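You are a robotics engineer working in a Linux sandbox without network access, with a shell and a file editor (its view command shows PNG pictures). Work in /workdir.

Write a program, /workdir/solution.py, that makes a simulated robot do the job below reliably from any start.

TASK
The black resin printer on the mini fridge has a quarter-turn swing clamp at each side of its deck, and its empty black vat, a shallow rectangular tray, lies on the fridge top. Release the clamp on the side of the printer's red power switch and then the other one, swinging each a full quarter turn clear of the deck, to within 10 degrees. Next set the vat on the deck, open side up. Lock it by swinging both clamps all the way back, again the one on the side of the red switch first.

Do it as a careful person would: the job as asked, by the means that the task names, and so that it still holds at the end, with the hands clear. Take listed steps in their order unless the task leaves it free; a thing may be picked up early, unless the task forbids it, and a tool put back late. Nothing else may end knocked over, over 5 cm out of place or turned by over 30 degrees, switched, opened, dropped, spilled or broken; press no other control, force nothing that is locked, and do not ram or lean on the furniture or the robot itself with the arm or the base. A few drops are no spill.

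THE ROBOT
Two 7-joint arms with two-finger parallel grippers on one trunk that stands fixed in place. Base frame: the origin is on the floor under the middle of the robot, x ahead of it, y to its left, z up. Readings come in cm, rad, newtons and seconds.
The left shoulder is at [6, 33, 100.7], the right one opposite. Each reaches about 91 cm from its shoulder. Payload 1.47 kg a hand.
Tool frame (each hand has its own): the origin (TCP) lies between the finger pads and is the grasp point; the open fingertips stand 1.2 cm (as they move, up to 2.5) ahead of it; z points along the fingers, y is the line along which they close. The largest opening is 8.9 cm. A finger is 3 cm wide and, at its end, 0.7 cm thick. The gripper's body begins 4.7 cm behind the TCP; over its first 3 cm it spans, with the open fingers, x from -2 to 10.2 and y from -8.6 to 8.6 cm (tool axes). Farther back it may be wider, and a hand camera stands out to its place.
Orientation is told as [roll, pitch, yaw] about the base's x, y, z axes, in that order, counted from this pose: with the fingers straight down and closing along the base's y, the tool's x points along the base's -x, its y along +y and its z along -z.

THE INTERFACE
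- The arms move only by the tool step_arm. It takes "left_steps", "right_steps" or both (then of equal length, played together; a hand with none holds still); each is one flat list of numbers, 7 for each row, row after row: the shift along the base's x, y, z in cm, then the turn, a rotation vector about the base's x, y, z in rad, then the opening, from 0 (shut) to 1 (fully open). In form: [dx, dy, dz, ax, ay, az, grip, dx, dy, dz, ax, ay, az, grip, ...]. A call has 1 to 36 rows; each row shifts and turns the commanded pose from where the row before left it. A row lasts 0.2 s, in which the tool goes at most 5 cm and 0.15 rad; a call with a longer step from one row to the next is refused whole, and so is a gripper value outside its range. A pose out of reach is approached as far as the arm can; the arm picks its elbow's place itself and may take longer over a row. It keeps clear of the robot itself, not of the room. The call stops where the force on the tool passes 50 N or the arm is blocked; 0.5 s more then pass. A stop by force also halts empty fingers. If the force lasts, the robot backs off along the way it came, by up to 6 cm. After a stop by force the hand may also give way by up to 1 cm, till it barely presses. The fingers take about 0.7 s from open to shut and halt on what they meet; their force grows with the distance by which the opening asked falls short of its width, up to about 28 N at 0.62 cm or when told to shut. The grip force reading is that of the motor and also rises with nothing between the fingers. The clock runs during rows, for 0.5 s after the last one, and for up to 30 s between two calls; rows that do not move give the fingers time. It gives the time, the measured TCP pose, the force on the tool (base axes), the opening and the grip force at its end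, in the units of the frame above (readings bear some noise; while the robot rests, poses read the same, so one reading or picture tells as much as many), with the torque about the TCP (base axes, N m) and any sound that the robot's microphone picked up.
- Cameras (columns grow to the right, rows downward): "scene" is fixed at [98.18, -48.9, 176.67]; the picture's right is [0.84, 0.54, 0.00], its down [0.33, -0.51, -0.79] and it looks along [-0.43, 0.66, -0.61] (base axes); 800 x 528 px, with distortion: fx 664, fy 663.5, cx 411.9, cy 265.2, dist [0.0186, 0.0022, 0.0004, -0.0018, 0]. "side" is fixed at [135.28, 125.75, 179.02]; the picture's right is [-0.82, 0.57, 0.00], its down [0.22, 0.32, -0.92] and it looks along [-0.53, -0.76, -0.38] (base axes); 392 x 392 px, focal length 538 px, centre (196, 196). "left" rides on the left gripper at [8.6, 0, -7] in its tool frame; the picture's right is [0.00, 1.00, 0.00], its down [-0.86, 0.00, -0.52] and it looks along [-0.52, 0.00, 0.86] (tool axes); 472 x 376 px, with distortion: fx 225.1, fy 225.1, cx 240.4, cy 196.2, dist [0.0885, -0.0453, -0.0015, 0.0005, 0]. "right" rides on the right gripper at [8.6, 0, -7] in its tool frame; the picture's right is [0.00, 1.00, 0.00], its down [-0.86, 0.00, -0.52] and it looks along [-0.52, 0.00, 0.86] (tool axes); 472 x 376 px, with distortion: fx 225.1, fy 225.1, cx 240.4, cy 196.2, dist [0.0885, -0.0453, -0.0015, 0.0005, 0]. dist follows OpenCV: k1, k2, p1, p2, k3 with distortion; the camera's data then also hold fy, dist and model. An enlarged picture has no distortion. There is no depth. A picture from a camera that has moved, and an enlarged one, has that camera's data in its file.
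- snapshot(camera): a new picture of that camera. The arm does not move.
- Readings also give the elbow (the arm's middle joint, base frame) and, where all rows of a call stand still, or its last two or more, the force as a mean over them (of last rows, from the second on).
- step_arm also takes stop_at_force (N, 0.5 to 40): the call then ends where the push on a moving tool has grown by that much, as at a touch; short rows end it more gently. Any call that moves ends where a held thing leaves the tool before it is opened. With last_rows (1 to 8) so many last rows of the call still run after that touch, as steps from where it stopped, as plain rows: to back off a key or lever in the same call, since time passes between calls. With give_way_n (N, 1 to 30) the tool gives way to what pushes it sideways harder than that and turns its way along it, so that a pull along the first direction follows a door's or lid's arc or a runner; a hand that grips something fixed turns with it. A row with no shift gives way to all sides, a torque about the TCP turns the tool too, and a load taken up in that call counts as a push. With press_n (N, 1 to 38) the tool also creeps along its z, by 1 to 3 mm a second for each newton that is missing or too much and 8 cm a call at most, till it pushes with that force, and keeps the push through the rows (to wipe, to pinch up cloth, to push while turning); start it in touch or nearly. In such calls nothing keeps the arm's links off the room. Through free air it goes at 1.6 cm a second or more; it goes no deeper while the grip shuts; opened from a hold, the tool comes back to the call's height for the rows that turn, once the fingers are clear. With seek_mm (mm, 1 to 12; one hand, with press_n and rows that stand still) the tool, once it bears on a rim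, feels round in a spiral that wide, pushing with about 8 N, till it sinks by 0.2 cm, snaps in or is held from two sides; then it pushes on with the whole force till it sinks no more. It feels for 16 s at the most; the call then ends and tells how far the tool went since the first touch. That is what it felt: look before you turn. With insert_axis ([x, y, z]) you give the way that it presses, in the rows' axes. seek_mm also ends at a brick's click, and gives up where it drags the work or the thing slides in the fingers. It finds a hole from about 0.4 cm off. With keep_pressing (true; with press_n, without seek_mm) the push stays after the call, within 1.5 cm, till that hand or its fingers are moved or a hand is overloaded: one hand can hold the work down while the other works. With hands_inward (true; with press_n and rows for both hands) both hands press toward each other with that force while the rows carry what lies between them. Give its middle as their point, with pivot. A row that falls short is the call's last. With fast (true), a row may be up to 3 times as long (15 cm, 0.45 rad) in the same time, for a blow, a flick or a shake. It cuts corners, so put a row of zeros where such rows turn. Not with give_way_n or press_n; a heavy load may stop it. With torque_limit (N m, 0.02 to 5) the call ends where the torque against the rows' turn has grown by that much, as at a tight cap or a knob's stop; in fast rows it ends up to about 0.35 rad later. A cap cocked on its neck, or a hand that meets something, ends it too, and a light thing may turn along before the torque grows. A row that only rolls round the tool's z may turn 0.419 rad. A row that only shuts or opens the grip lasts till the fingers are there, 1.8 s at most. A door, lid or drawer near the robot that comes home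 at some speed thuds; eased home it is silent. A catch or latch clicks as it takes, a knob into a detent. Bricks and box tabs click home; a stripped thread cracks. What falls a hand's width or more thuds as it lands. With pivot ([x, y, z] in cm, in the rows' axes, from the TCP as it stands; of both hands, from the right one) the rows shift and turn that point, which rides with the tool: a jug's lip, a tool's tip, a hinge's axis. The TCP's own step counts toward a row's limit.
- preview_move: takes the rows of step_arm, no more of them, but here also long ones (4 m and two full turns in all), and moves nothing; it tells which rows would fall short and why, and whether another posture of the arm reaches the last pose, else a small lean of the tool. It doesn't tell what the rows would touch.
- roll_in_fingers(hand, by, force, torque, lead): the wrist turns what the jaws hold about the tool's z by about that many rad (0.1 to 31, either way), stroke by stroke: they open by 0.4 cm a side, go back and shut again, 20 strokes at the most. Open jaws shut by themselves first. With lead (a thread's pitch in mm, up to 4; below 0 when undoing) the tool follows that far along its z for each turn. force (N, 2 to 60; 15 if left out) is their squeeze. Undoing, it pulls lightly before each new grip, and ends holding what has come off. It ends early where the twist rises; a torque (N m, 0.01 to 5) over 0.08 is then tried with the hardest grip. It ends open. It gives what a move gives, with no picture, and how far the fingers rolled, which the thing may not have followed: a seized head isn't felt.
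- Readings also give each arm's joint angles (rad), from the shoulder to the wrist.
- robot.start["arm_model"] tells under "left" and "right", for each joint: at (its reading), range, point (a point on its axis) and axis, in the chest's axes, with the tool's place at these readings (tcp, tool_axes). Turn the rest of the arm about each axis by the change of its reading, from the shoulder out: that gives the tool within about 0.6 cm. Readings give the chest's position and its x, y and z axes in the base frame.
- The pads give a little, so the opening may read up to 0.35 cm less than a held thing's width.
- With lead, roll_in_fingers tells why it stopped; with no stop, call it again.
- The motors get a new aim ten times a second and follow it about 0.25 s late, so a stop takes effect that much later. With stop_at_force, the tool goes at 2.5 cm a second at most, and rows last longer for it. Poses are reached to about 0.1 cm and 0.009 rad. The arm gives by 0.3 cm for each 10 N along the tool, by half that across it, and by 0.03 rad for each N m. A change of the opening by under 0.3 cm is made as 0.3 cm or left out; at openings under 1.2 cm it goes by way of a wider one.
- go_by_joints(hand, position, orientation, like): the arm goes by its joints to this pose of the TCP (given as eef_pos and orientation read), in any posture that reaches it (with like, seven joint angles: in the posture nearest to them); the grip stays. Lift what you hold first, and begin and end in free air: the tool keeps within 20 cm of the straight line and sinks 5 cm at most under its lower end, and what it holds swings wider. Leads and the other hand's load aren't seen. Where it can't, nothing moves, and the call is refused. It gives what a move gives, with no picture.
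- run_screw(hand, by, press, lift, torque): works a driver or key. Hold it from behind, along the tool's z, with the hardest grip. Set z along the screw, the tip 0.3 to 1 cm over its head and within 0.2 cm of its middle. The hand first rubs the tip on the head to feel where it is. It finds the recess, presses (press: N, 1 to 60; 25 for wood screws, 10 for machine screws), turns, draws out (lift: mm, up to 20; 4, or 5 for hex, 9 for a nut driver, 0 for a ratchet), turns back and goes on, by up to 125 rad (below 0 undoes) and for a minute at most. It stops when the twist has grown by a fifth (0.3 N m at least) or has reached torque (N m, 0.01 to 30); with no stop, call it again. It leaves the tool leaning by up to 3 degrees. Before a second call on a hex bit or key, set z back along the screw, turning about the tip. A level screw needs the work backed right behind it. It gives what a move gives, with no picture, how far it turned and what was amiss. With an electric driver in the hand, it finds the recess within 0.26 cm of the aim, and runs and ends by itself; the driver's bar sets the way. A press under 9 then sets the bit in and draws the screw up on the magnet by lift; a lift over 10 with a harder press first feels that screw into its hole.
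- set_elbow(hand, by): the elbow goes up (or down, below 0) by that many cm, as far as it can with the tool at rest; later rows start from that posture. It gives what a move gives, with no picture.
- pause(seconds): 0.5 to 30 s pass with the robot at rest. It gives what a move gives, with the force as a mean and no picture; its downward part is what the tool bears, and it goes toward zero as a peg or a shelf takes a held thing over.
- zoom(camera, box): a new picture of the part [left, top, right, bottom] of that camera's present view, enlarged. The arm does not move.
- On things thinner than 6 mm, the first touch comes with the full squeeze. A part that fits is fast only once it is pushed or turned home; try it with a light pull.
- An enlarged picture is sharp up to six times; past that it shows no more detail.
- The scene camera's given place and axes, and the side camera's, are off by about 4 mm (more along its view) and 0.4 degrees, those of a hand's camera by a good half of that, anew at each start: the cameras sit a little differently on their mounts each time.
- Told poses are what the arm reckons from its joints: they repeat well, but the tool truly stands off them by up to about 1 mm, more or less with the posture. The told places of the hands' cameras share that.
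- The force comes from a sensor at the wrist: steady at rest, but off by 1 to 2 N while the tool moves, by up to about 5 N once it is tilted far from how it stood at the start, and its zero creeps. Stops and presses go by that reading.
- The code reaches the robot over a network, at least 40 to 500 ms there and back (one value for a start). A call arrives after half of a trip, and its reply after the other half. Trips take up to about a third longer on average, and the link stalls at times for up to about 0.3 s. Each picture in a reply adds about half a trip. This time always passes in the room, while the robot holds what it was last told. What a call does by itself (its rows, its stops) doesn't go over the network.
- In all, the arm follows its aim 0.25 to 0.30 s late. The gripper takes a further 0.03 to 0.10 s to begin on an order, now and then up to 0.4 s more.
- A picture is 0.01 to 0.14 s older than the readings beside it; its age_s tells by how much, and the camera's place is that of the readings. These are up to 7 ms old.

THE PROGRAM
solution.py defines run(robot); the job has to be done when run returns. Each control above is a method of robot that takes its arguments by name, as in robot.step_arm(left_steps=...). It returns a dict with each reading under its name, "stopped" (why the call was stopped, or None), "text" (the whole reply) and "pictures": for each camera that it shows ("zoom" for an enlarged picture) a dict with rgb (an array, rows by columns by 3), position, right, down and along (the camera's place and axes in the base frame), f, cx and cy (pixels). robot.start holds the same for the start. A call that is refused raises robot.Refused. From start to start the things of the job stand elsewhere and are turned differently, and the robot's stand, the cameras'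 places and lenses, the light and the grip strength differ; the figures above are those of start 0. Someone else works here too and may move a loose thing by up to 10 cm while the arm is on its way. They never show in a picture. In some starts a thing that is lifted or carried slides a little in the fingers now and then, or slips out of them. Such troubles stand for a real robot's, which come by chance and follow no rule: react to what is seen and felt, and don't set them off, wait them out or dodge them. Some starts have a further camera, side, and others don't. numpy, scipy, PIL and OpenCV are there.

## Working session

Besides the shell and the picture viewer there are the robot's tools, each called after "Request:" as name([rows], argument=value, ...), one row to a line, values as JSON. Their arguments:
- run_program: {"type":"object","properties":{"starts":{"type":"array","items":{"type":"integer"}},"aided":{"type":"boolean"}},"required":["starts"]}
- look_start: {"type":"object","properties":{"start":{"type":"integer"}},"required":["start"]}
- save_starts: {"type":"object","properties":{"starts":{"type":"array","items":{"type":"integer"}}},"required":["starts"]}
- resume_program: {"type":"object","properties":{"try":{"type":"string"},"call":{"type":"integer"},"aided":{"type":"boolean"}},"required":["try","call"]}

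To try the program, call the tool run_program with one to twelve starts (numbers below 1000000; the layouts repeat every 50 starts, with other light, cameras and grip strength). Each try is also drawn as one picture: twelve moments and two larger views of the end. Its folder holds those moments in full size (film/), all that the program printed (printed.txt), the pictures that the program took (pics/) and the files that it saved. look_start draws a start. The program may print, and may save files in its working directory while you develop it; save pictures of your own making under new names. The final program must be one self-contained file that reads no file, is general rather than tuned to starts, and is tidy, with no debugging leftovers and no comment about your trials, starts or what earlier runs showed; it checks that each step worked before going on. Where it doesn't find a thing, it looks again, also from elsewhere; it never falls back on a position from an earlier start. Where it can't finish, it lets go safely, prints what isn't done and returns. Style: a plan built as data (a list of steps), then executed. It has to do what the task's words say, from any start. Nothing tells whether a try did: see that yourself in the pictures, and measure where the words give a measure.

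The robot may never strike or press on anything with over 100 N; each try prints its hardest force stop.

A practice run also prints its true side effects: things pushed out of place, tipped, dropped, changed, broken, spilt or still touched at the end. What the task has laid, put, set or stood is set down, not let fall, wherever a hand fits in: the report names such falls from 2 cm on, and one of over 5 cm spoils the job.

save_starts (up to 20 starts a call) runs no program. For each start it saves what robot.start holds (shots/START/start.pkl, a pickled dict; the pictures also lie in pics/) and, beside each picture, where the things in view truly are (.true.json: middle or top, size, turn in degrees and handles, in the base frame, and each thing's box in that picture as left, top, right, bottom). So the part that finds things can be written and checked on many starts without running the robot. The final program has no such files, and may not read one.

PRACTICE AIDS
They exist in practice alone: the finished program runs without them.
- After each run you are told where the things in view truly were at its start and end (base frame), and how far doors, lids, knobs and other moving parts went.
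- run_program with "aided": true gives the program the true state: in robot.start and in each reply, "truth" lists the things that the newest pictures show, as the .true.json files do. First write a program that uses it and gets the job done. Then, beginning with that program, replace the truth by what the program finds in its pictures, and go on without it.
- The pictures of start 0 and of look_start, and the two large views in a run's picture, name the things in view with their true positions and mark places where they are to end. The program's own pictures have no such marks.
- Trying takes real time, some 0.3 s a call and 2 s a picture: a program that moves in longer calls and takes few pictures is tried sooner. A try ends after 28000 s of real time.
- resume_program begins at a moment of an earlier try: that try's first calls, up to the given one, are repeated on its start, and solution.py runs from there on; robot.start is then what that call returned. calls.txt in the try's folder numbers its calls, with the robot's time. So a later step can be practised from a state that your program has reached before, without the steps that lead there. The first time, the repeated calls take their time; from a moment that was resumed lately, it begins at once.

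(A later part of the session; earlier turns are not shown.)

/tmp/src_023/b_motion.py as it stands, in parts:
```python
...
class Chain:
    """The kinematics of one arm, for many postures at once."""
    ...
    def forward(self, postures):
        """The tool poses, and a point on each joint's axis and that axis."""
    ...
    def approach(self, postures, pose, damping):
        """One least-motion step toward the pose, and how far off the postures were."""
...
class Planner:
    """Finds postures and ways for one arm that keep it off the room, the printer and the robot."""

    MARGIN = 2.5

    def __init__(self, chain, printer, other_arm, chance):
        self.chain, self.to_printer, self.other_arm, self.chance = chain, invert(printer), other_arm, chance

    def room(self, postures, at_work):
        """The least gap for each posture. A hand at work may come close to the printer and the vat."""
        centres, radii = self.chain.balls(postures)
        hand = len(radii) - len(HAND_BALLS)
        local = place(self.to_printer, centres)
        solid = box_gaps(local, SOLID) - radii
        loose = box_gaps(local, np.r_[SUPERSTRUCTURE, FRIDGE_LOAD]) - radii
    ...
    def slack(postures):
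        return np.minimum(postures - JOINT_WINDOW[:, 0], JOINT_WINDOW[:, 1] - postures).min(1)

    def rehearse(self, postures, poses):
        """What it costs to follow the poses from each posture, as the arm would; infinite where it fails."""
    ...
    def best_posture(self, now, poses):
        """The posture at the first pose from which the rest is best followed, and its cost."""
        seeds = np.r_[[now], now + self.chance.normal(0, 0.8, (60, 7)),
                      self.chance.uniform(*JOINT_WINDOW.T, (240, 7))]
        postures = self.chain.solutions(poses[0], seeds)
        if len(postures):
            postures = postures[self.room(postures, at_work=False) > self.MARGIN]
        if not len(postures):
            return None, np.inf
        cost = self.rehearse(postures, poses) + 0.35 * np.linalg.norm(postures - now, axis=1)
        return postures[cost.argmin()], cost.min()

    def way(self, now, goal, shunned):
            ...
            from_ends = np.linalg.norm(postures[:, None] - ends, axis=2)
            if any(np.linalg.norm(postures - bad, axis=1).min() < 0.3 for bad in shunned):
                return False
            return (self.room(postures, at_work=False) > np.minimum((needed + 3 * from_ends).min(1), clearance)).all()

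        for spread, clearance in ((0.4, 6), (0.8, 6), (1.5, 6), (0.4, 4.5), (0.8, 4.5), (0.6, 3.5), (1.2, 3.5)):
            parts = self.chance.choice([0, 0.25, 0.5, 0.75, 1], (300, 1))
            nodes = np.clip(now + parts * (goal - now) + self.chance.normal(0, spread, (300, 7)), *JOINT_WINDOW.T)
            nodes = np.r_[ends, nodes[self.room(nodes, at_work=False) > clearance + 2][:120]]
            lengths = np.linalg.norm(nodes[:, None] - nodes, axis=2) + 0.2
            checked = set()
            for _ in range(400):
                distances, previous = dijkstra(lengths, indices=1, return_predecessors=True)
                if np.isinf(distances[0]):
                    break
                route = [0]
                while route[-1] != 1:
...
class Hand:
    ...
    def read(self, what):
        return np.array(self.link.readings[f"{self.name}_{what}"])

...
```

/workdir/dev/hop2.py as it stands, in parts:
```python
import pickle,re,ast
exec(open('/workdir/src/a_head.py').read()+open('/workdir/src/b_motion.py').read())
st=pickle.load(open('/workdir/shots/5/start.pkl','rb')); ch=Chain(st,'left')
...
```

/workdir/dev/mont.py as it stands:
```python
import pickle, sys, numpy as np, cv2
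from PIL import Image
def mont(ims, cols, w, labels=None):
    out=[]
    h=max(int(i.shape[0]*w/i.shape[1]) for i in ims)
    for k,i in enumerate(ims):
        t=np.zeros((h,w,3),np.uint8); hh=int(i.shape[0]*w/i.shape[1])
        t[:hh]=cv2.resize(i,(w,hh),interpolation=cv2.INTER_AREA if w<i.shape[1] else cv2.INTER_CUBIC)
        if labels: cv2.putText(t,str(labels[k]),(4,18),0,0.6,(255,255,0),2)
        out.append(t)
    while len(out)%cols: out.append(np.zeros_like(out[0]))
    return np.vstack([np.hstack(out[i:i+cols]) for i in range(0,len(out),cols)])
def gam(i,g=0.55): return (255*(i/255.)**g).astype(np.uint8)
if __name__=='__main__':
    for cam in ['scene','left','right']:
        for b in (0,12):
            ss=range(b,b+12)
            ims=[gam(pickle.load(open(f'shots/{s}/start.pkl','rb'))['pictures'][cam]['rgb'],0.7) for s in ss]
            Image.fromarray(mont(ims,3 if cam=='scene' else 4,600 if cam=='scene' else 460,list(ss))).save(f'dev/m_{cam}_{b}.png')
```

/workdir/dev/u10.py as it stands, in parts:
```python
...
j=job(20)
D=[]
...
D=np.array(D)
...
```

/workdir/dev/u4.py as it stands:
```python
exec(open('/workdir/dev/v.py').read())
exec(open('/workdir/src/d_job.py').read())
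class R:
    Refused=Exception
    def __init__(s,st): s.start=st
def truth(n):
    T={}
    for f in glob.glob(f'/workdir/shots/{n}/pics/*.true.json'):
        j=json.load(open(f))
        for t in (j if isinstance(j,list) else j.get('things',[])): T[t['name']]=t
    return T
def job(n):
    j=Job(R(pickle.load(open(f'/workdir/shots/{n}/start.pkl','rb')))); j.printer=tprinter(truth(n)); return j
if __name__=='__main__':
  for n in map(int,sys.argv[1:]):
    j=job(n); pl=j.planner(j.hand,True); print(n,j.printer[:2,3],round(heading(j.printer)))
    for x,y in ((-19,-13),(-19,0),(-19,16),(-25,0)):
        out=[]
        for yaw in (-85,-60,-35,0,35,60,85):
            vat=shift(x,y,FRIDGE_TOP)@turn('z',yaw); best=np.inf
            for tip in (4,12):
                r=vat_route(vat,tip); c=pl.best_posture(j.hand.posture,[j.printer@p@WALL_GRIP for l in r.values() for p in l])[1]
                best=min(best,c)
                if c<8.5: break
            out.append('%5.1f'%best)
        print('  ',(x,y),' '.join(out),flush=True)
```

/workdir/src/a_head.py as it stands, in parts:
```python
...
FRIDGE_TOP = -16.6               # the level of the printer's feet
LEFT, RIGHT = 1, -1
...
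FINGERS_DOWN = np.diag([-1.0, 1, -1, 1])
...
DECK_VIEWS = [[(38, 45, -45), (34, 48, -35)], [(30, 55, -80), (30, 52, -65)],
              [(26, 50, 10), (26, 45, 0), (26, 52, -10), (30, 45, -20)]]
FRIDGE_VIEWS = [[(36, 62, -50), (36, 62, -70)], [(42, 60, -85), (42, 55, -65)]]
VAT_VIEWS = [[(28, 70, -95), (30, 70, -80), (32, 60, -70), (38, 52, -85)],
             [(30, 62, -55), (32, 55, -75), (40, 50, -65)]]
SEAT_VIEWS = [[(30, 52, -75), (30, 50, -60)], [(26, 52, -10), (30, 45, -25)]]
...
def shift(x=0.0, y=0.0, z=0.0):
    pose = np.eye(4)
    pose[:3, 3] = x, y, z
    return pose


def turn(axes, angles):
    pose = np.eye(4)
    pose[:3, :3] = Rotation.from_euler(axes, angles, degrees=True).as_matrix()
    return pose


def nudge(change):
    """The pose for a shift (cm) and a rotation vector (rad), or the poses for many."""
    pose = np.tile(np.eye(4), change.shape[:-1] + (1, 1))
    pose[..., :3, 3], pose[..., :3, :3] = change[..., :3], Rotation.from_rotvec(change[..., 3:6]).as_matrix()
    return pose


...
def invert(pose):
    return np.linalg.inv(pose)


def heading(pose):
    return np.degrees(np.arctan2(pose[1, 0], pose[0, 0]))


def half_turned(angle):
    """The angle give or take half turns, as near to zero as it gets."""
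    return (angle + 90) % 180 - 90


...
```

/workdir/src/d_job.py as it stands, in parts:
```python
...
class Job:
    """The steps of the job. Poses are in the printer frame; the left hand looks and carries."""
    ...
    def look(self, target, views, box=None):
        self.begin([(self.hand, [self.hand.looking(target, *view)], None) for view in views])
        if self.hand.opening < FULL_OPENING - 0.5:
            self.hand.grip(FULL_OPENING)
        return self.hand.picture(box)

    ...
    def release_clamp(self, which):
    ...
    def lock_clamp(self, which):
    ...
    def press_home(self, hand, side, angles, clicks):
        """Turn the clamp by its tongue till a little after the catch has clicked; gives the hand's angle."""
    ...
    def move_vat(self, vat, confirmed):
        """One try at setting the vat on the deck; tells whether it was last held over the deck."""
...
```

View /workdir/dev/hops.png

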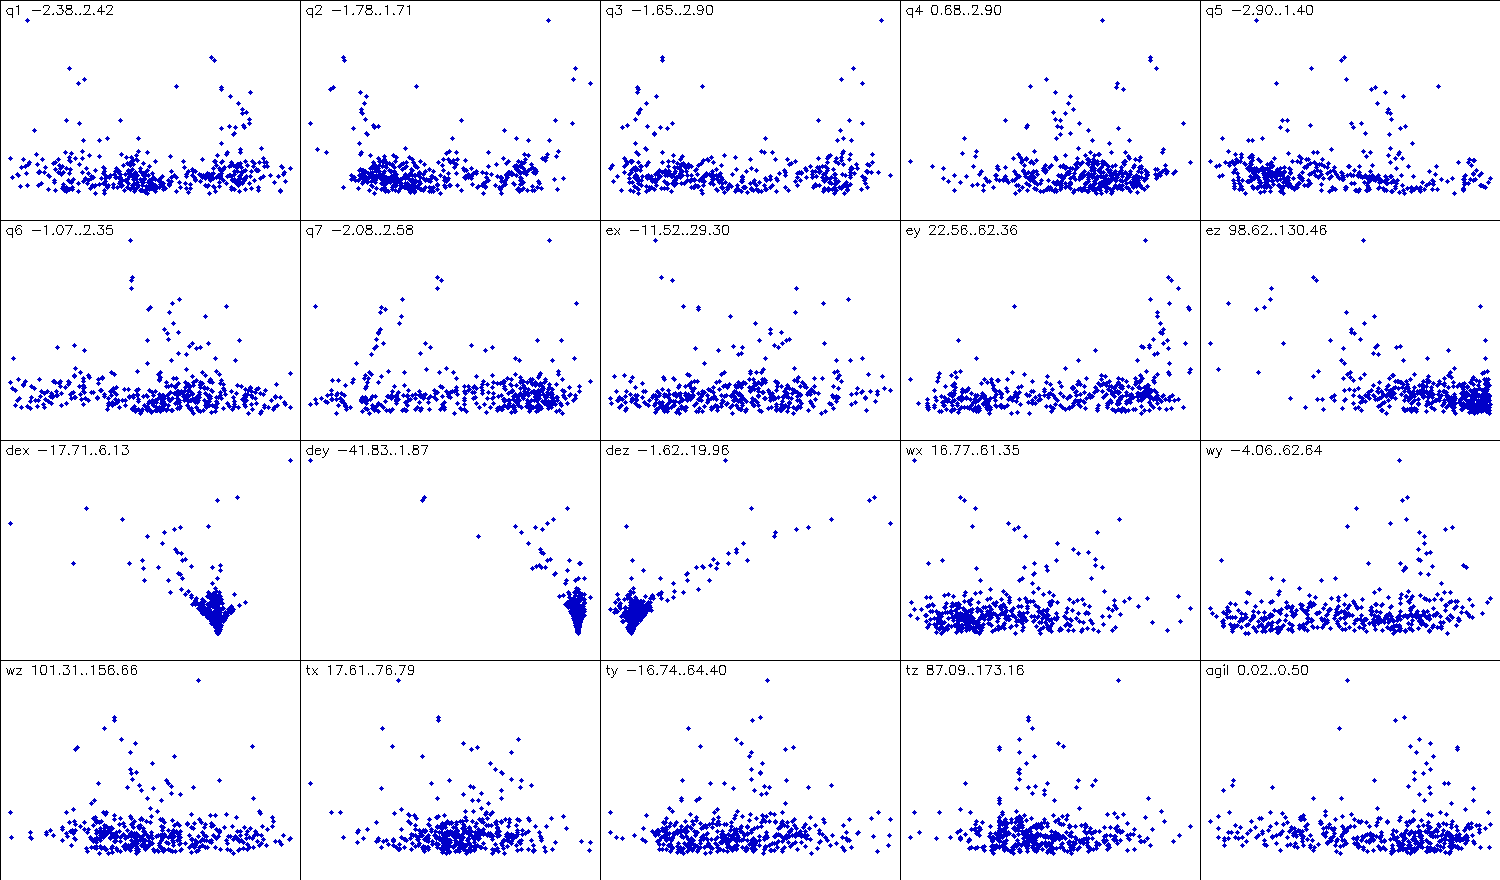

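```bash
cd /workdir && cat >> dev/u10.py <<'EOF'
for name,x,edges in (('|q2|',np.abs(D[:,2]),[0,.2,.4,.6,.7,.8,.85,.9,.95,1,1.05,1.1,1.2,2]),('ey',D[:,9],[0,30,40,50,52,54,55,56,57,58,59,70])):
    print(name)
    for a,b in zip(edges,edges[1:]):
        m=(x>=a)&(x<b); print('  ',a,b,m.sum(),(D[m,0]>0.2).sum(),(D[m,0]>0.6).sum())
print(D[(D[:,0]>0.2)&(D[:,9]<55)])
EOF
python3 dev/u10.py; cat runs/024_start20/printed.txt | head -20
```

```text
445 [(0.02, np.int64(329)), (0.05, np.int64(175)), (0.1, np.int64(75)), (0.2, np.int64(33)), (0.3, np.int64(27)), (0.6, np.int64(12)), (1, np.int64(5))]
|q2|
   0 0.2 45 2 0
   0.2 0.4 43 0 0
   0.4 0.6 86 1 1
   0.6 0.7 32 1 0
   0.7 0.8 44 1 0
   0.8 0.85 25 0 0
   0.85 0.9 29 0 0
   0.9 0.95 24 2 0
   0.95 1 27 3 0
   1 1.05 19 0 0
   1.05 1.1 15 4 1
   1.1 1.2 32 7 3
   1.2 2 24 12 7
ey
   0 30 63 1 0
   30 40 117 3 1
   40 50 85 2 0
   50 52 28 0 0
   52 54 36 0 0
   54 55 14 1 0
   55 56 25 2 0
   56 57 23 4 2
   57 58 22 5 2
   58 59 11 5 1
   59 70 21 10 6
[[  0.9    0.48  -0.45  -0.14   1.63   0.61   1.58  -1.99  -0.83  37.36 129.34  -0.83  -9.75  -0.39  26.76  28.71 149.26  35.1    9.51 134.16   0.36]
 [  0.33  -1.96   0.64   2.09   2.09  -1.71  -0.15   0.83   4.3   48.97 125.77   0.23  -1.6    0.97  38.71  42.12 127.33  58.05  25.06 128.45   0.04]
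 [  0.26  -0.18   0.79   2.14   1.11  -2.7    1.44   2.32  25.27  32.04 123.37  -3.03   0.94   2.28  34.75  10.49 149.41  58.08   9.12 160.39   0.24]
 [  0.24  -1.13   1.2    2.04   2.42  -2.3    0.9    1.41  21.57  54.88 113.54  -4.26  -1.83   6.03  34.19  22.43 118.08  52.03   4.1  114.58   0.38]
 [  0.26  -0.71  -0.     0.88   1.84  -2.09  -1.02   1.34  11.13  32.03 130.01  -0.02  -0.     0.    45.65  25.81 128.47  44.65   3.97 114.74   0.19]
 [  0.25  -0.84   0.95   2.27   2.12  -2.24   1.68   1.95  23.52  46.56 120.59  -6.3   -0.37   4.33  27.94  13.39 131.23  53.25   8.31 131.63   0.47]
 [  0.44  -0.49   0.1    1.74   1.44  -1.7    1.74   1.7   10.24  29.4  129.94  -3.03  -1.31   0.09  21.87  -1.21 142.64  47.05   4.31 143.98   0.06]]
P 0.05,-0.04 cam 0.2,-0.1,-0.3 
S1 ('l', 5, 62) w2.39 90 w1.37 feel True 90 
S-1 ('l', -32, 7) w2.36 77 90 w1.37 feel True 89 [the forc] 
fridge -19.3,6 -23 c0.47 e 0,0,0 take True tip4 c0.60 <0,0,0 c0.35 h1.4> <0,0,0 c0.46 h1.4> <0,0,0 c0.39 h1.4> bring True FAULT back [the forc] <0,0,0 c0.40 h0.0> 
deck 0.58,0.02,0.18 y-0.3 t3.2 c0.42 e 0,0,0.1 take True tip4 c0.47 <0,0,0 c0.39 h1.3> <0,0,0 c0.38 h1.4> bring True [the forc] <0,0,0 c0.42 h0.0> 
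deck -0.14,0.15,0.02 y0.0 t0.4 c0.47 e 0,-0.1,0 
S1 ('l', 62, 5) 35 6 w2.39 C home 0 
S-1 ('l', 7, -32) 58 23 C 0 w2.39 home 0 
```

View /workdir/start0/pics/000_side.png

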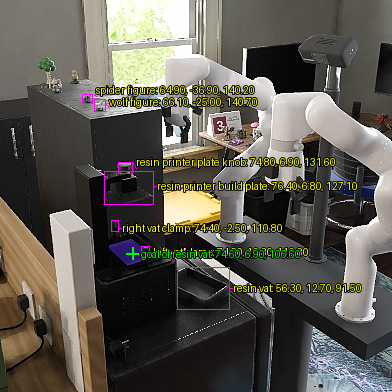

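```bash
cd /workdir && cat > dev/u11.py <<'EOF'
exec(open('/workdir/dev/u10.py').read().split("names=")[0])
T,P,A=j.hand.chain.forward(D[:,1:8])
S,E,Wr=P[:,1],P[:,3],P[:,4]
u=(Wr-S)/np.linalg.norm(Wr-S,axis=1,keepdims=True)
e=(E-S)-((E-S)*u).sum(1,keepdims=True)*u
up=np.array([0,0,1.])-u[:,2:]*u; up/=np.linalg.norm(up,axis=1,keepdims=True)
side=np.cross(up,u)
sw=np.degrees(np.arctan2((e*side).sum(1),(e*up).sum(1)))
de=np.linalg.norm(D[:,11:14],axis=1)
for name,x,edges in (('swivel',sw,[-180,-90,-70,-50,-30,0,30,50,60,70,75,80,85,90,100,180]),('ez off line',e[:,2],[-30,-5,-2,0,2,4,6,8,10,15,30]),('ez',E[:,2],[90,105,110,112,114,116,118,120,122,140]),('ez-wz',E[:,2]-Wr[:,2],[-50,-20,-10,-5,0,5,10,50])):
    print(name)
    for a,b in zip(edges,edges[1:]):
        m=(x>=a)&(x<b); print('  ',a,b,m.sum(),(de[m]>3).sum(),(de[m]>8).sum())
import cv2
img=np.full((600,1400,3),255,np.uint8)
for k,(X,Y) in enumerate(((E[:,1],E[:,0]),(sw,E[:,2]))):
    for a,b,d in zip(X,Y,de):
        cv2.circle(img,(int(k*700+20+(a-X.min())/np.ptp(X)*660),int(580-(b-Y.min())/np.ptp(Y)*560)),int(2+np.sqrt(d)*1.5),(0,0,220) if d>3 else (200,0,0),1)
cv2.imwrite('dev/hops2.png',img); print(sw.min(),sw.max())
EOF
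python3 dev/u11.py
```

```text
445 [(0.02, np.int64(329)), (0.05, np.int64(175)), (0.1, np.int64(75)), (0.2, np.int64(33)), (0.3, np.int64(27)), (0.6, np.int64(12)), (1, np.int64(5))]
swivel
   -180 -90 0 0 0
   -90 -70 0 0 0
   -70 -50 0 0 0
   -50 -30 5 0 0
   -30 0 93 0 0
   0 30 87 2 1
   30 50 79 1 0
   50 60 47 0 0
   60 70 56 6 1
   70 75 25 3 1
   75 80 20 7 5
   80 85 12 9 6
   85 90 4 1 1
   90 100 10 5 4
   100 180 7 6 4
ez off line
   -30 -5 4 4 4
   -5 -2 3 2 0
   -2 0 10 5 4
   0 2 8 4 1
   2 4 39 12 10
   4 6 34 3 3
   6 8 52 5 1
   8 10 52 3 0
   10 15 123 2 0
   15 30 120 0 0
ez
   90 105 6 6 4
   105 110 5 3 3
   110 112 7 3 2
   112 114 11 4 2
   114 116 24 8 5
   116 118 26 7 4
   118 120 38 2 1
   120 122 47 3 1
   122 140 281 4 1
ez-wz
   -50 -20 41 7 4
   -20 -10 121 23 16
   -10 -5 69 5 3
   -5 0 97 5 0
   0 5 66 0 0
   5 10 24 0 0
   10 50 27 0 0
-41.757953131346795 119.87795035174076
```

View /workdir/dev/hops2.png

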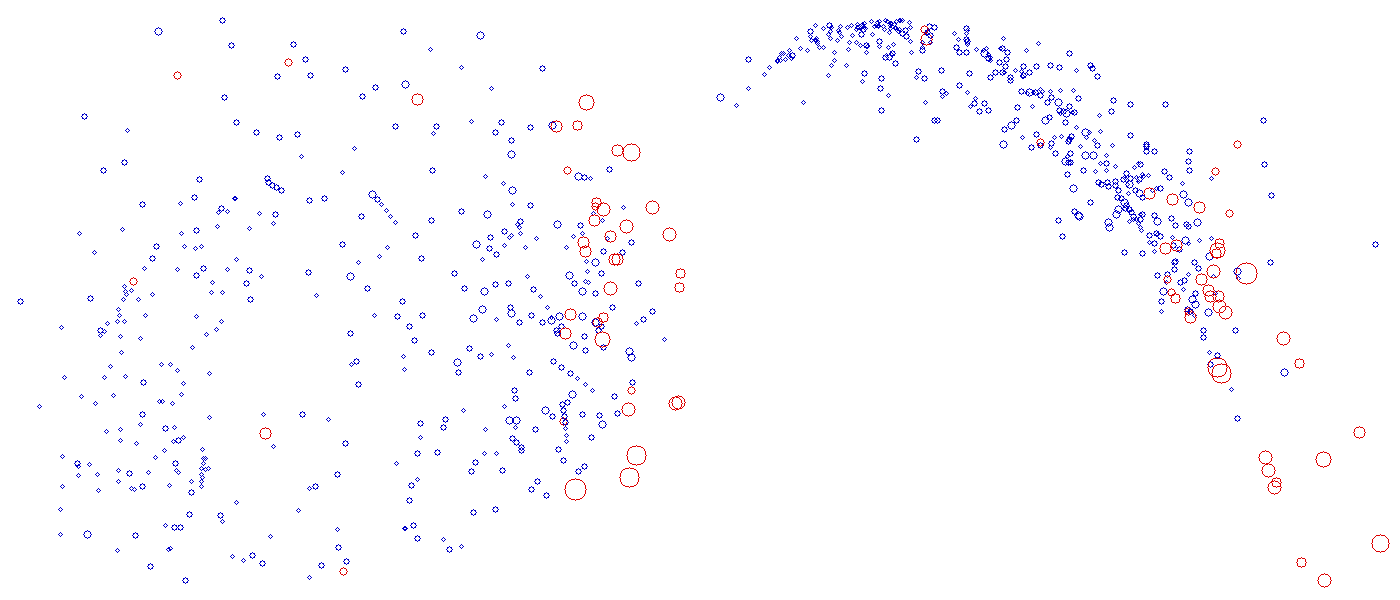

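```bash
cd /workdir && cat dev/fake.py; echo -----; cat dev/v.py; echo ----; grep -l fake dev/*.py; ls shots | tr '\n' ' '
```

```text
# kinematic stand-in for the robot, to catch plain bugs before a run
import sys,pickle,json,glob,time,copy; sys.path.insert(0,'/workdir/dev')
exec(open('/workdir/solution.py').read())
class Fake:
    class Refused(Exception): pass
    def __init__(s,n):
        s.start=pickle.load(open(f'/workdir/shots/{n}/start.pkl','rb')); s.start['truth']=json.load(open(glob.glob(f'/workdir/shots/{n}/pics/*.true.json')[0]))['things']
        s.o=dict(s.start); s.ch={h:Chain(s.start,h) for h in('left','right')}; s.cmd={h:s.ch[h].tool for h in s.ch}; s.n=0; s.ag=9; s.ags=[]; s.hops=0
    def set(s,h,q):
        T=s.ch[h].forward(q[None])[0][0]; s.o=dict(s.o); s.o[h+'_joint angles']=q.tolist(); s.o[h+'_eef_pos']=T[:3,3].tolist(); s.o[h+'_orientation']=Rotation.from_matrix((T@FINGERS_DOWN)[:3,:3]).as_euler('xyz').tolist(); s.n+=1
    def go_by_joints(s,hand,position,orientation,like):
        s.set(hand,np.array(like)); s.cmd[hand]=s.ch[hand].forward(np.array([like]))[0][0]; s.hops+=1; s.ag<9 and s.ags.append(round(float(s.ag),2)); s.ag=9; return s.o
    def step_arm(s,**k):
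        h='left' if 'left_steps' in k else 'right'; q=np.array([s.o[h+'_joint angles']]); rows=np.reshape(k[h+'_steps'],(-1,7)); assert len(rows)<=36
        for r in rows:
            assert np.linalg.norm(r[:3])<=5 and np.linalg.norm(r[3:6])<=.15 and 0<=r[6]<=1
            p=s.cmd[h][:3,3]+r[:3]; s.cmd[h]=nudge(r)@s.cmd[h]; s.cmd[h][:3,3]=p
            for _ in range(4): q,m=s.ch[h].approach(q,s.cmd[h],1e-5)
            s.ag=min(s.ag,s.ch[h].agility(q)[0])
            if m[0]>3e-3 or Planner.slack(q)[0]<-0.12: print('!!! track',m,q.round(2))
        s.set(h,q[0]); s.o[h+'_gripper_width']=r[6]*8.9; return s.o
    def snapshot(s,camera): return s.o
    def zoom(s,camera,box): return dict(s.o,pictures={'zoom':s.start['pictures'][camera]})
import io,contextlib,os
os.chdir('/tmp')
for n in map(int,sys.argv[1:]):
    f=Fake(n); t=time.time(); b=io.StringIO()
    try:
        with contextlib.redirect_stdout(b): run(f)
    except Unfinished as e: print('FAILED',e)
    print(n,[l for l in b.getvalue().split('\n') if l and l[0]!=' '],f.n,f.hops,f.ags,round(f.ag,2),'%.0fs'%(time.time()-t),flush=True)
-----
import sys,pickle,json,glob,time; sys.path.insert(0,'/workdir/dev')
for _f in ('a_head','b_motion','c_view'): exec(open(f'/workdir/src/{_f}.py').read())
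np.set_printoptions(suppress=True,precision=2,linewidth=200)
def log(r): return pickle.load(open(f'/workdir/runs/{r}/log.pkl','rb'))
def tprinter(T):
    a=np.array(T['left vat clamp']['pivot'])-T['right vat clamp']['pivot']
    return shift(*T['resin printer deck']['top'])@turn('z',np.degrees(np.arctan2(a[1],a[0]))-90)
def err(a,b):
    d=invert(b)@a; return np.r_[d[:3,3],np.degrees(Rotation.from_matrix(d[:3,:3]).as_rotvec())]
def tvat(e):
    V=e['truth']['resin vat']; P=e['printer']
    return shift(*V['centre'])@turn('z',heading(P)+(V['yaw']-heading(P))%180-90)@turn('y',-V['tilt'])@shift(z=-1.5)
def calib(L):
    vs=[View(e['pic']) for e in L if e['tag']=='deckz']; return fit_printer(vs,spot_printer(vs[:1]))
def overlay(v,pose,k=1,col=(255,255,0),g=0.5):
    im=(255*(v.rgb/255)**g).astype(np.uint8); im=cv2.resize(im,None,fx=k,fy=k,interpolation=cv2.INTER_CUBIC)
    for pose,col in ([(pose,col)] if isinstance(pose,np.ndarray) else pose):
        px=v.project(place(pose,vat_outline(place(invert(pose),v.pose[:3,3])[None],14)[0]))
        for p in (px.reshape(-1,2)+0.5)*k-0.5: cv2.circle(im,tuple(np.round(p*16).astype(int)),14,col,-1,cv2.LINE_AA,4)
    return im
from mont import mont,Image
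----
0 1 10 11 12 13 14 15 16 17 18 19 2 20 21 22 23 24 25 26 27 28 29 3 4 5 6 7 8 9 
```

```bash
cd /workdir && cp -r src /tmp/src_old && cat > dev/fake2.py <<'EOF'
# kinematic stand-in: whole job with perception replaced by the truth
import sys,os
SRC=os.environ.get('SRC','/workdir/src')
import pickle,json,glob,time
for _f in ('a_head','b_motion','c_view','d_job'): exec(open(f'{SRC}/{_f}.py').read())
def truth(n):
    T={}
    for f in glob.glob(f'/workdir/shots/{n}/pics/*.true.json'):
        for t in json.load(open(f))['things']: T[t['name']]=t
    return T
def tprinter(T):
    a=np.array(T['left vat clamp']['pivot'])-T['right vat clamp']['pivot']
    return shift(*T['resin printer deck']['top'])@turn('z',np.degrees(np.arctan2(a[1],a[0]))-90)
class Fake:
    class Refused(Exception): pass
    def __init__(s,n):
        s.start=pickle.load(open(f'/workdir/shots/{n}/start.pkl','rb'))
        s.o=dict(s.start,stopped=None,text=''); s.ch={h:Chain(s.start,h) for h in('left','right')}; s.cmd={h:s.ch[h].tool for h in s.ch}; s.hops=[]; s.w=1.36; s.click=False
    def set(s,h,q):
        T=s.ch[h].forward(q[None])[0][0]; s.o=dict(s.o); s.o[h+'_joint angles']=q.tolist(); s.o[h+'_eef_pos']=T[:3,3].tolist(); s.o[h+'_orientation']=Rotation.from_matrix((T@FINGERS_DOWN)[:3,:3]).as_euler('xyz').tolist()
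    def go_by_joints(s,hand,position,orientation,like):
        s.set(hand,np.array(like)); s.cmd[hand]=s.ch[hand].forward(np.array([like]))[0][0]; s.hops.append(like); return s.o
    def set_elbow(s,hand,by): return s.o
    def step_arm(s,**k):
        h='left' if 'left_steps' in k else 'right'; q=np.array([s.o[h+'_joint angles']]); rows=np.reshape(k[h+'_steps'],(-1,7)); assert len(rows)<=36
        for r in rows:
            assert np.linalg.norm(r[:3])<=5 and np.linalg.norm(r[3:6])<=.15 and 0<=r[6]<=1
            p=s.cmd[h][:3,3]+r[:3]; s.cmd[h]=nudge(r)@s.cmd[h]; s.cmd[h][:3,3]=p
            for _ in range(4): q,m=s.ch[h].approach(q,s.cmd[h],1e-5)
            if m[0]>3e-3 or Planner.slack(q)[0]<-0.12: print('!!! track',m,q.round(2))
        s.set(h,q[0]); s.o[h+'_gripper_width']=max(r[6]*8.9,s.w); return s.o
    def snapshot(s,camera): return s.o
    def zoom(s,camera,box): return dict(s.o,pictures={'zoom':s.start['pictures'][camera]})
for arg in map(int,sys.argv[1:]):
    n=arg%50
    f=Fake(n); t=time.time(); j=Job(f); j.chance=np.random.default_rng(arg//50); T=truth(n); j.printer=tprinter(T); notes=[]
    V=T['resin vat']; vat=invert(j.printer)@shift(*V['centre'])@turn('z',V['yaw']+90); vat=shift(*vat[:2,3],FRIDGE_TOP)@turn('z',half_turned(heading(vat)))
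    _b=j.begin
    def begin(options):
        r=_b(options); k=[i for i,o in enumerate(options) if o[2] is r]
        if r is not None: notes.append(k[0])
        return r
    j.begin=begin
    j.follow_vat=j.holds_vat
    def ph(hand,side,angles,clicks): j.link.clicks+=1; return Job.press_home(j,hand,side,angles,clicks)
    j.press_home=ph
    fit_vat=lambda v,g,*a,**k:(g,1)
    try:
        for c in DECK_VIEWS: j.look((0,0,0),c)
        j.switch=LEFT
        j.release_clamp(1); j.release_clamp(-1)
        j.look((-19,0,-15),FRIDGE_VIEWS[0]); j.look(vat[:3,3],VAT_VIEWS[0])
        f.w=0.8; j.move_vat(vat,True); j.look((0,0,1),SEAT_VIEWS[0]); f.w=1.36
        j.lock_clamp(1); j.lock_clamp(-1)
    except Unfinished as e: notes.append('FAILED %s'%e)
    H=np.abs(np.array(f.hops)[:,1])
    print(arg,notes,'hops',len(H),'>.95:',(H>.95).sum(),'>1.05:',(H>1.05).sum(),'max %.2f'%H.max(),'%.0fs'%(time.time()-t),flush=True)
EOF
python3 - <<'EOF'
import re
p='/workdir/src/b_motion.py'; s=open(p).read()
s=s.replace('''    MARGIN = 2.5

''','''    MARGIN = 2.5
    DROOP = 0.85                 # an upper arm asked to lean further than this is often put elsewhere

''')
s=s.replace('''        cost = self.rehearse(postures, poses) + 0.35 * np.linalg.norm(postures - now, axis=1)
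''','''        cost = (self.rehearse(postures, poses) + 0.35 * np.linalg.norm(postures - now, axis=1)
                + 12 * np.maximum(np.abs(postures[:, 1]) - self.DROOP, 0))
''')
s=s.replace('''            nodes = np.r_[ends,''','''            nodes[:, 1] = np.clip(nodes[:, 1], -self.DROOP, self.DROOP)
            nodes = np.r_[ends,''')
open(p,'w').write(s)
EOF
export OMP_NUM_THREADS=1 OPENBLAS_NUM_THREADS=1
(SRC=/tmp/src_old python3 dev/fake2.py $(seq 0 29) > /tmp/old.txt 2>&1 &  python3 dev/fake2.py $(seq 0 29) > /tmp/new.txt 2>&1; wait); paste /tmp/old.txt /tmp/new.txt
```

```text
0 [0, 0, 0, 0, 0] hops 59 >.95: 13 >1.05: 7 max 1.37 4s	0 [0, 0, 0, 0, 0] hops 58 >.95: 1 >1.05: 1 max 1.06 4s
1 [0, 0, 0, 0, 0] hops 65 >.95: 17 >1.05: 14 max 1.66 6s	1 [0, 0, 0, 0, 0] hops 70 >.95: 0 >1.05: 0 max 0.86 6s
2 [0, 0, 2, 0, 0] hops 53 >.95: 15 >1.05: 10 max 1.55 4s	2 [0, 0, 1, 0, 0] hops 57 >.95: 1 >1.05: 0 max 0.96 4s
3 [0, 0, 0, 0, 0] hops 64 >.95: 14 >1.05: 11 max 1.48 5s	3 [0, 0, 0, 0, 0] hops 69 >.95: 0 >1.05: 0 max 0.91 5s
4 [0, 0, 0, 0, 0] hops 57 >.95: 14 >1.05: 12 max 1.38 3s	4 [0, 0, 0, 0, 0] hops 70 >.95: 1 >1.05: 0 max 1.04 4s
5 [0, 0, 0, 0, 0] hops 71 >.95: 26 >1.05: 22 max 1.90 7s	5 [0, 0, 0, 0, 0] hops 64 >.95: 1 >1.05: 0 max 0.97 6s
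6 [0, 0, 0, 0, 0] hops 65 >.95: 16 >1.05: 13 max 1.49 5s	6 [0, 0, 0, 0, 0] hops 68 >.95: 0 >1.05: 0 max 0.90 6s
7 [0, 1, 0, 0, 1] hops 85 >.95: 19 >1.05: 9 max 1.52 6s	7 [0, 1, 0, 0, 1] hops 85 >.95: 0 >1.05: 0 max 0.89 9s
8 [0, 0, 0, 0, 0] hops 67 >.95: 15 >1.05: 10 max 1.49 5s	8 [0, 0, 0, 0, 0] hops 68 >.95: 0 >1.05: 0 max 0.89 5s
9 [0, 2, 1, 0, 2] hops 55 >.95: 15 >1.05: 13 max 1.54 6s	9 [0, 2, 1, 0, 2] hops 55 >.95: 1 >1.05: 0 max 1.00 5s
!!! track [0.00838809] [[-0.88  1.21  1.57  1.74 -1.98  0.18  0.78]]	!!! track [0.00838809] [[-0.88  1.21  1.57  1.74 -1.98  0.18  0.78]]
10 [0, 0, 0, 0, 0] hops 48 >.95: 15 >1.05: 13 max 1.55 3s	10 [0, 0, 0, 0, 0] hops 49 >.95: 0 >1.05: 0 max 0.94 3s
11 [0, 1, 1, 0, 1] hops 97 >.95: 11 >1.05: 7 max 1.10 6s	11 [0, 1, 0, 0, 1] hops 80 >.95: 0 >1.05: 0 max 0.91 5s
12 [0, 0, 0, 0, 0] hops 60 >.95: 22 >1.05: 14 max 1.54 4s	12 [0, 0, 0, 0, 0] hops 62 >.95: 0 >1.05: 0 max 0.94 5s
!!! track [0.00510278] [[ 2.01 -1.22 -1.52  1.94 -1.85  0.14  0.64]]	13 [0, 0, 0, 0, 0] hops 69 >.95: 0 >1.05: 0 max 0.92 6s
13 [0, 0, 0, 0, 0] hops 63 >.95: 12 >1.05: 10 max 1.48 6s	14 [1, 0, 0, 0, 0] hops 79 >.95: 1 >1.05: 0 max 1.01 7s
14 [0, 0, 0, 0, 0] hops 73 >.95: 17 >1.05: 14 max 1.48 10s	15 [0, 0, 0, 0, 0] hops 63 >.95: 2 >1.05: 0 max 0.97 4s
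15 [0, 0, 0, 0, 0] hops 64 >.95: 18 >1.05: 9 max 1.32 4s	!!! track [0.02151679] [[-0.71  0.49  0.89  1.92 -1.11 -0.51  0.52]]
16 [0, 0, 0, 0, 0] hops 66 >.95: 15 >1.05: 14 max 1.60 6s	16 [0, 0, 0, 0, 0] hops 68 >.95: 0 >1.05: 0 max 0.89 6s
17 [0, 0, 0, 0, 0] hops 72 >.95: 29 >1.05: 25 max 1.68 5s	17 [0, 0, 0, 0, 0] hops 87 >.95: 0 >1.05: 0 max 0.88 6s
18 [0, 0, 0, 0, 0] hops 59 >.95: 10 >1.05: 10 max 1.51 4s	!!! track [0.00392062] [[-1.05  0.16  1.75  2.33  0.83 -0.79 -0.73]]
19 [0, 0, 0, 0, 0] hops 69 >.95: 16 >1.05: 10 max 1.31 7s	18 [0, 0, 0, 0, 0] hops 60 >.95: 1 >1.05: 1 max 1.06 5s
20 [0, 0, 0, 0, 0] hops 68 >.95: 15 >1.05: 9 max 1.27 5s	19 [0, 0, 0, 1, 0] hops 76 >.95: 1 >1.05: 0 max 1.00 7s
21 [0, 0, 0, 0, 0] hops 53 >.95: 11 >1.05: 11 max 1.52 4s	20 [0, 0, 0, 0, 0] hops 73 >.95: 2 >1.05: 0 max 1.03 6s
22 [0, 1, 0, 0, 1] hops 98 >.95: 6 >1.05: 2 max 1.12 6s	21 [0, 0, 0, 0, 0] hops 65 >.95: 0 >1.05: 0 max 0.93 4s
23 [0, 0, 0, 0, 0] hops 71 >.95: 21 >1.05: 18 max 1.45 7s	22 [0, 1, 0, 0, 1] hops 84 >.95: 0 >1.05: 0 max 0.91 6s
24 [0, 1, 0, 0, 1] hops 91 >.95: 13 >1.05: 3 max 1.74 5s	!!! track [0.03570648] [[ 2.39 -0.51 -2.27  1.88 -1.19 -0.51  0.59]]
25 [0, 0, 0, 0, 0] hops 63 >.95: 13 >1.05: 10 max 1.54 6s	!!! track [5.69210698e-08] [[ 3.18 -0.24 -2.74  2.11  0.46 -0.63 -0.42]]
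26 [0, 0, 0, 0, 0] hops 55 >.95: 19 >1.05: 15 max 1.55 4s	!!! track [2.0883183e-07] [[ 3.32 -0.27 -2.8   2.03  0.74 -0.69 -0.63]]
27 [0, 0, 0, 0, 0] hops 61 >.95: 12 >1.05: 9 max 1.54 6s	!!! track [1.89478063e-15] [[ 3.32 -0.27 -2.8   2.03  0.74 -0.69 -0.63]]
28 [0, 0, 1, 0, 0] hops 53 >.95: 15 >1.05: 11 max 1.55 4s	!!! track [9.47390314e-16] [[ 3.32 -0.27 -2.8   2.03  0.74 -0.69 -0.63]]
29 [0, 0, 0, 0, 0] hops 59 >.95: 15 >1.05: 10 max 1.51 4s	!!! track [2.84217094e-15] [[ 3.32 -0.27 -2.8   2.03  0.74 -0.69 -0.63]]
	!!! track [1.89478063e-15] [[ 3.32 -0.27 -2.8   2.03  0.74 -0.69 -0.63]]
	!!! track [2.13162821e-15] [[ 3.32 -0.27 -2.8   2.03  0.74 -0.69 -0.63]]
	!!! track [1.89478063e-15] [[ 3.32 -0.27 -2.8   2.03  0.74 -0.69 -0.63]]
	!!! track [9.68322993e-08] [[ 3.21 -0.24 -2.76  2.1   0.49 -0.64 -0.44]]
	!!! track [7.47690928e-08] [[ 3.08 -0.23 -2.71  2.14  0.2  -0.6  -0.24]]
	!!! track [8.47501364e-09] [[ 3.09 -0.22 -2.73  2.14  0.2  -0.6  -0.23]]
	!!! track [3.45118944e-08] [[ 3.23 -0.24 -2.79  2.1   0.49 -0.64 -0.43]]
	!!! track [7.47416285e-08] [[ 3.36 -0.27 -2.84  2.03  0.74 -0.69 -0.61]]
	!!! track [1.89478063e-15] [[ 3.36 -0.27 -2.84  2.03  0.74 -0.69 -0.61]]
	!!! track [9.47390314e-16] [[ 3.36 -0.27 -2.84  2.03  0.74 -0.69 -0.61]]
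	!!! track [2.78150831e-10] [[ 3.35 -0.22 -2.83  2.1   0.73 -0.7  -0.59]]
	!!! track [2.43176422e-10] [[ 3.35 -0.17 -2.81  2.17  0.74 -0.72 -0.56]]
	!!! track [2.7450142e-10] [[ 3.36 -0.11 -2.8   2.23  0.75 -0.72 -0.56]]
	!!! track [3.00266639e-10] [[ 3.36 -0.06 -2.8   2.29  0.77 -0.73 -0.55]]
	!!! track [3.33307749e-10] [[ 3.37  0.   -2.79  2.35  0.8  -0.73 -0.55]]
	!!! track [3.70230081e-10] [[ 3.38  0.06 -2.78  2.4   0.83 -0.72 -0.55]]
	!!! track [4.07269235e-10] [[ 3.39  0.12 -2.76  2.44  0.87 -0.72 -0.56]]
	!!! track [4.41160974e-10] [[ 3.4   0.18 -2.75  2.49  0.91 -0.71 -0.58]]
	!!! track [4.69712979e-10] [[ 3.42  0.24 -2.73  2.53  0.97 -0.7  -0.6 ]]
	!!! track [9.47390314e-16] [[ 3.42  0.24 -2.73  2.53  0.97 -0.7  -0.6 ]]
	!!! track [1.18423789e-15] [[ 3.42  0.24 -2.73  2.53  0.97 -0.7  -0.6 ]]
	23 [0, 0, 0, 0, 0] hops 70 >.95: 0 >1.05: 0 max 0.85 6s
	24 [0, 1, 0, 0, 1] hops 89 >.95: 2 >1.05: 0 max 0.96 5s
	25 [0, 0, 0, 0, 0] hops 57 >.95: 0 >1.05: 0 max 0.87 4s
	26 [0, 0, 0, 0, 0] hops 64 >.95: 1 >1.05: 0 max 0.98 4s
	27 [0, 0, 0, 0, 0] hops 71 >.95: 0 >1.05: 0 max 0.93 7s
	28 [0, 0, 2, 0, 0] hops 56 >.95: 1 >1.05: 0 max 0.96 4s
	29 [0, 0, 0, 0, 0] hops 67 >.95: 0 >1.05: 0 max 0.90 4s
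```

```bash
cd /workdir && sed -i "s/print('!!! track',m,q.round(2))/print('!!! track',m.round(3),q.round(2),s.ch[h].agility(q).round(2),[x.name+str(x.lineno) for x in __import__('traceback').extract_stack()][1:-4])/" dev/fake2.py && OMP_NUM_THREADS=1 python3 dev/fake2.py 10 16 18 23 | cut -c1-200
```

```text
!!! track [0.008] [[-0.88  1.21  1.57  1.74 -1.98  0.18  0.78]] [0.16] ['release_clamp267', 'turn_open233']
10 [0, 0, 0, 0, 0] hops 49 >.95: 0 >1.05: 0 max 0.94 4s
!!! track [0.022] [[-0.71  0.49  0.89  1.92 -1.11 -0.51  0.52]] [0.13] ['lock_clamp286', 'turn_knob237']
16 [0, 0, 0, 0, 0] hops 68 >.95: 0 >1.05: 0 max 0.89 5s
!!! track [0.004] [[-1.05  0.16  1.75  2.33  0.83 -0.79 -0.73]] [0.12] ['lock_clamp293', 'leave_clamp313']
18 [0, 0, 0, 0, 0] hops 60 >.95: 1 >1.05: 1 max 1.06 4s
!!! track [0.036] [[ 2.39 -0.51 -2.27  1.88 -1.19 -0.51  0.59]] [0.12] ['lock_clamp286', 'turn_knob237']
!!! track [0.] [[ 3.18 -0.24 -2.74  2.11  0.46 -0.63 -0.42]] [0.19] ['lock_clamp286', 'turn_knob237']
!!! track [0.] [[ 3.32 -0.27 -2.8   2.03  0.74 -0.69 -0.63]] [0.19] ['lock_clamp286', 'turn_knob237']
!!! track [0.] [[ 3.32 -0.27 -2.8   2.03  0.74 -0.69 -0.63]] [0.19] ['lock_clamp286', 'turn_knob237']
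!!! track [0.] [[ 3.32 -0.27 -2.8   2.03  0.74 -0.69 -0.63]] [0.19] ['lock_clamp286', 'turn_knob237']
!!! track [0.] [[ 3.32 -0.27 -2.8   2.03  0.74 -0.69 -0.63]] [0.19] ['lock_clamp286', 'turn_knob238']
!!! track [0.] [[ 3.32 -0.27 -2.8   2.03  0.74 -0.69 -0.63]] [0.19] ['lock_clamp286', 'turn_knob238']
!!! track [0.] [[ 3.32 -0.27 -2.8   2.03  0.74 -0.69 -0.63]] [0.19] ['lock_clamp286', 'turn_knob238']
!!! track [0.] [[ 3.32 -0.27 -2.8   2.03  0.74 -0.69 -0.63]] [0.19] ['lock_clamp289', 'turn_open233']
!!! track [0.] [[ 3.21 -0.24 -2.76  2.1   0.49 -0.64 -0.44]] [0.19] ['lock_clamp289', 'turn_open233']
!!! track [0.] [[ 3.08 -0.23 -2.71  2.14  0.2  -0.6  -0.24]] [0.19] ['lock_clamp289', 'turn_open233']
!!! track [0.] [[ 3.09 -0.22 -2.73  2.14  0.2  -0.6  -0.23]] [0.19] ['lock_clamp293', 'leave_clamp312', 'turn_open233']
!!! track [0.] [[ 3.23 -0.24 -2.79  2.1   0.49 -0.64 -0.43]] [0.19] ['lock_clamp293', 'leave_clamp312', 'turn_open233']
!!! track [0.] [[ 3.36 -0.27 -2.84  2.03  0.74 -0.69 -0.61]] [0.19] ['lock_clamp293', 'leave_clamp312', 'turn_open233']
!!! track [0.] [[ 3.36 -0.27 -2.84  2.03  0.74 -0.69 -0.61]] [0.19] ['lock_clamp293', 'leave_clamp312', 'turn_open233']
!!! track [0.] [[ 3.36 -0.27 -2.84  2.03  0.74 -0.69 -0.61]] [0.19] ['lock_clamp293', 'leave_clamp312', 'turn_open233']
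!!! track [0.] [[ 3.35 -0.22 -2.83  2.1   0.73 -0.7  -0.59]] [0.19] ['lock_clamp293', 'leave_clamp313']
!!! track [0.] [[ 3.35 -0.17 -2.81  2.17  0.74 -0.72 -0.56]] [0.2] ['lock_clamp293', 'leave_clamp313']
!!! track [0.] [[ 3.36 -0.11 -2.8   2.23  0.75 -0.72 -0.56]] [0.19] ['lock_clamp293', 'leave_clamp313']
!!! track [0.] [[ 3.36 -0.06 -2.8   2.29  0.77 -0.73 -0.55]] [0.19] ['lock_clamp293', 'leave_clamp313']
!!! track [0.] [[ 3.37  0.   -2.79  2.35  0.8  -0.73 -0.55]] [0.19] ['lock_clamp293', 'leave_clamp313']
!!! track [0.] [[ 3.38  0.06 -2.78  2.4   0.83 -0.72 -0.55]] [0.19] ['lock_clamp293', 'leave_clamp313']
!!! track [0.] [[ 3.39  0.12 -2.76  2.44  0.87 -0.72 -0.56]] [0.18] ['lock_clamp293', 'leave_clamp313']
!!! track [0.] [[ 3.4   0.18 -2.75  2.49  0.91 -0.71 -0.58]] [0.18] ['lock_clamp293', 'leave_clamp313']
!!! track [0.] [[ 3.42  0.24 -2.73  2.53  0.97 -0.7  -0.6 ]] [0.18] ['lock_clamp293', 'leave_clamp313']
!!! track [0.] [[ 3.42  0.24 -2.73  2.53  0.97 -0.7  -0.6 ]] [0.18] ['lock_clamp293', 'leave_clamp313']
!!! track [0.] [[ 3.42  0.24 -2.73  2.53  0.97 -0.7  -0.6 ]] [0.18] ['lock_clamp293', 'leave_clamp313']
23 [0, 0, 0, 0, 0] hops 70 >.95: 0 >1.05: 0 max 0.85 5s
```

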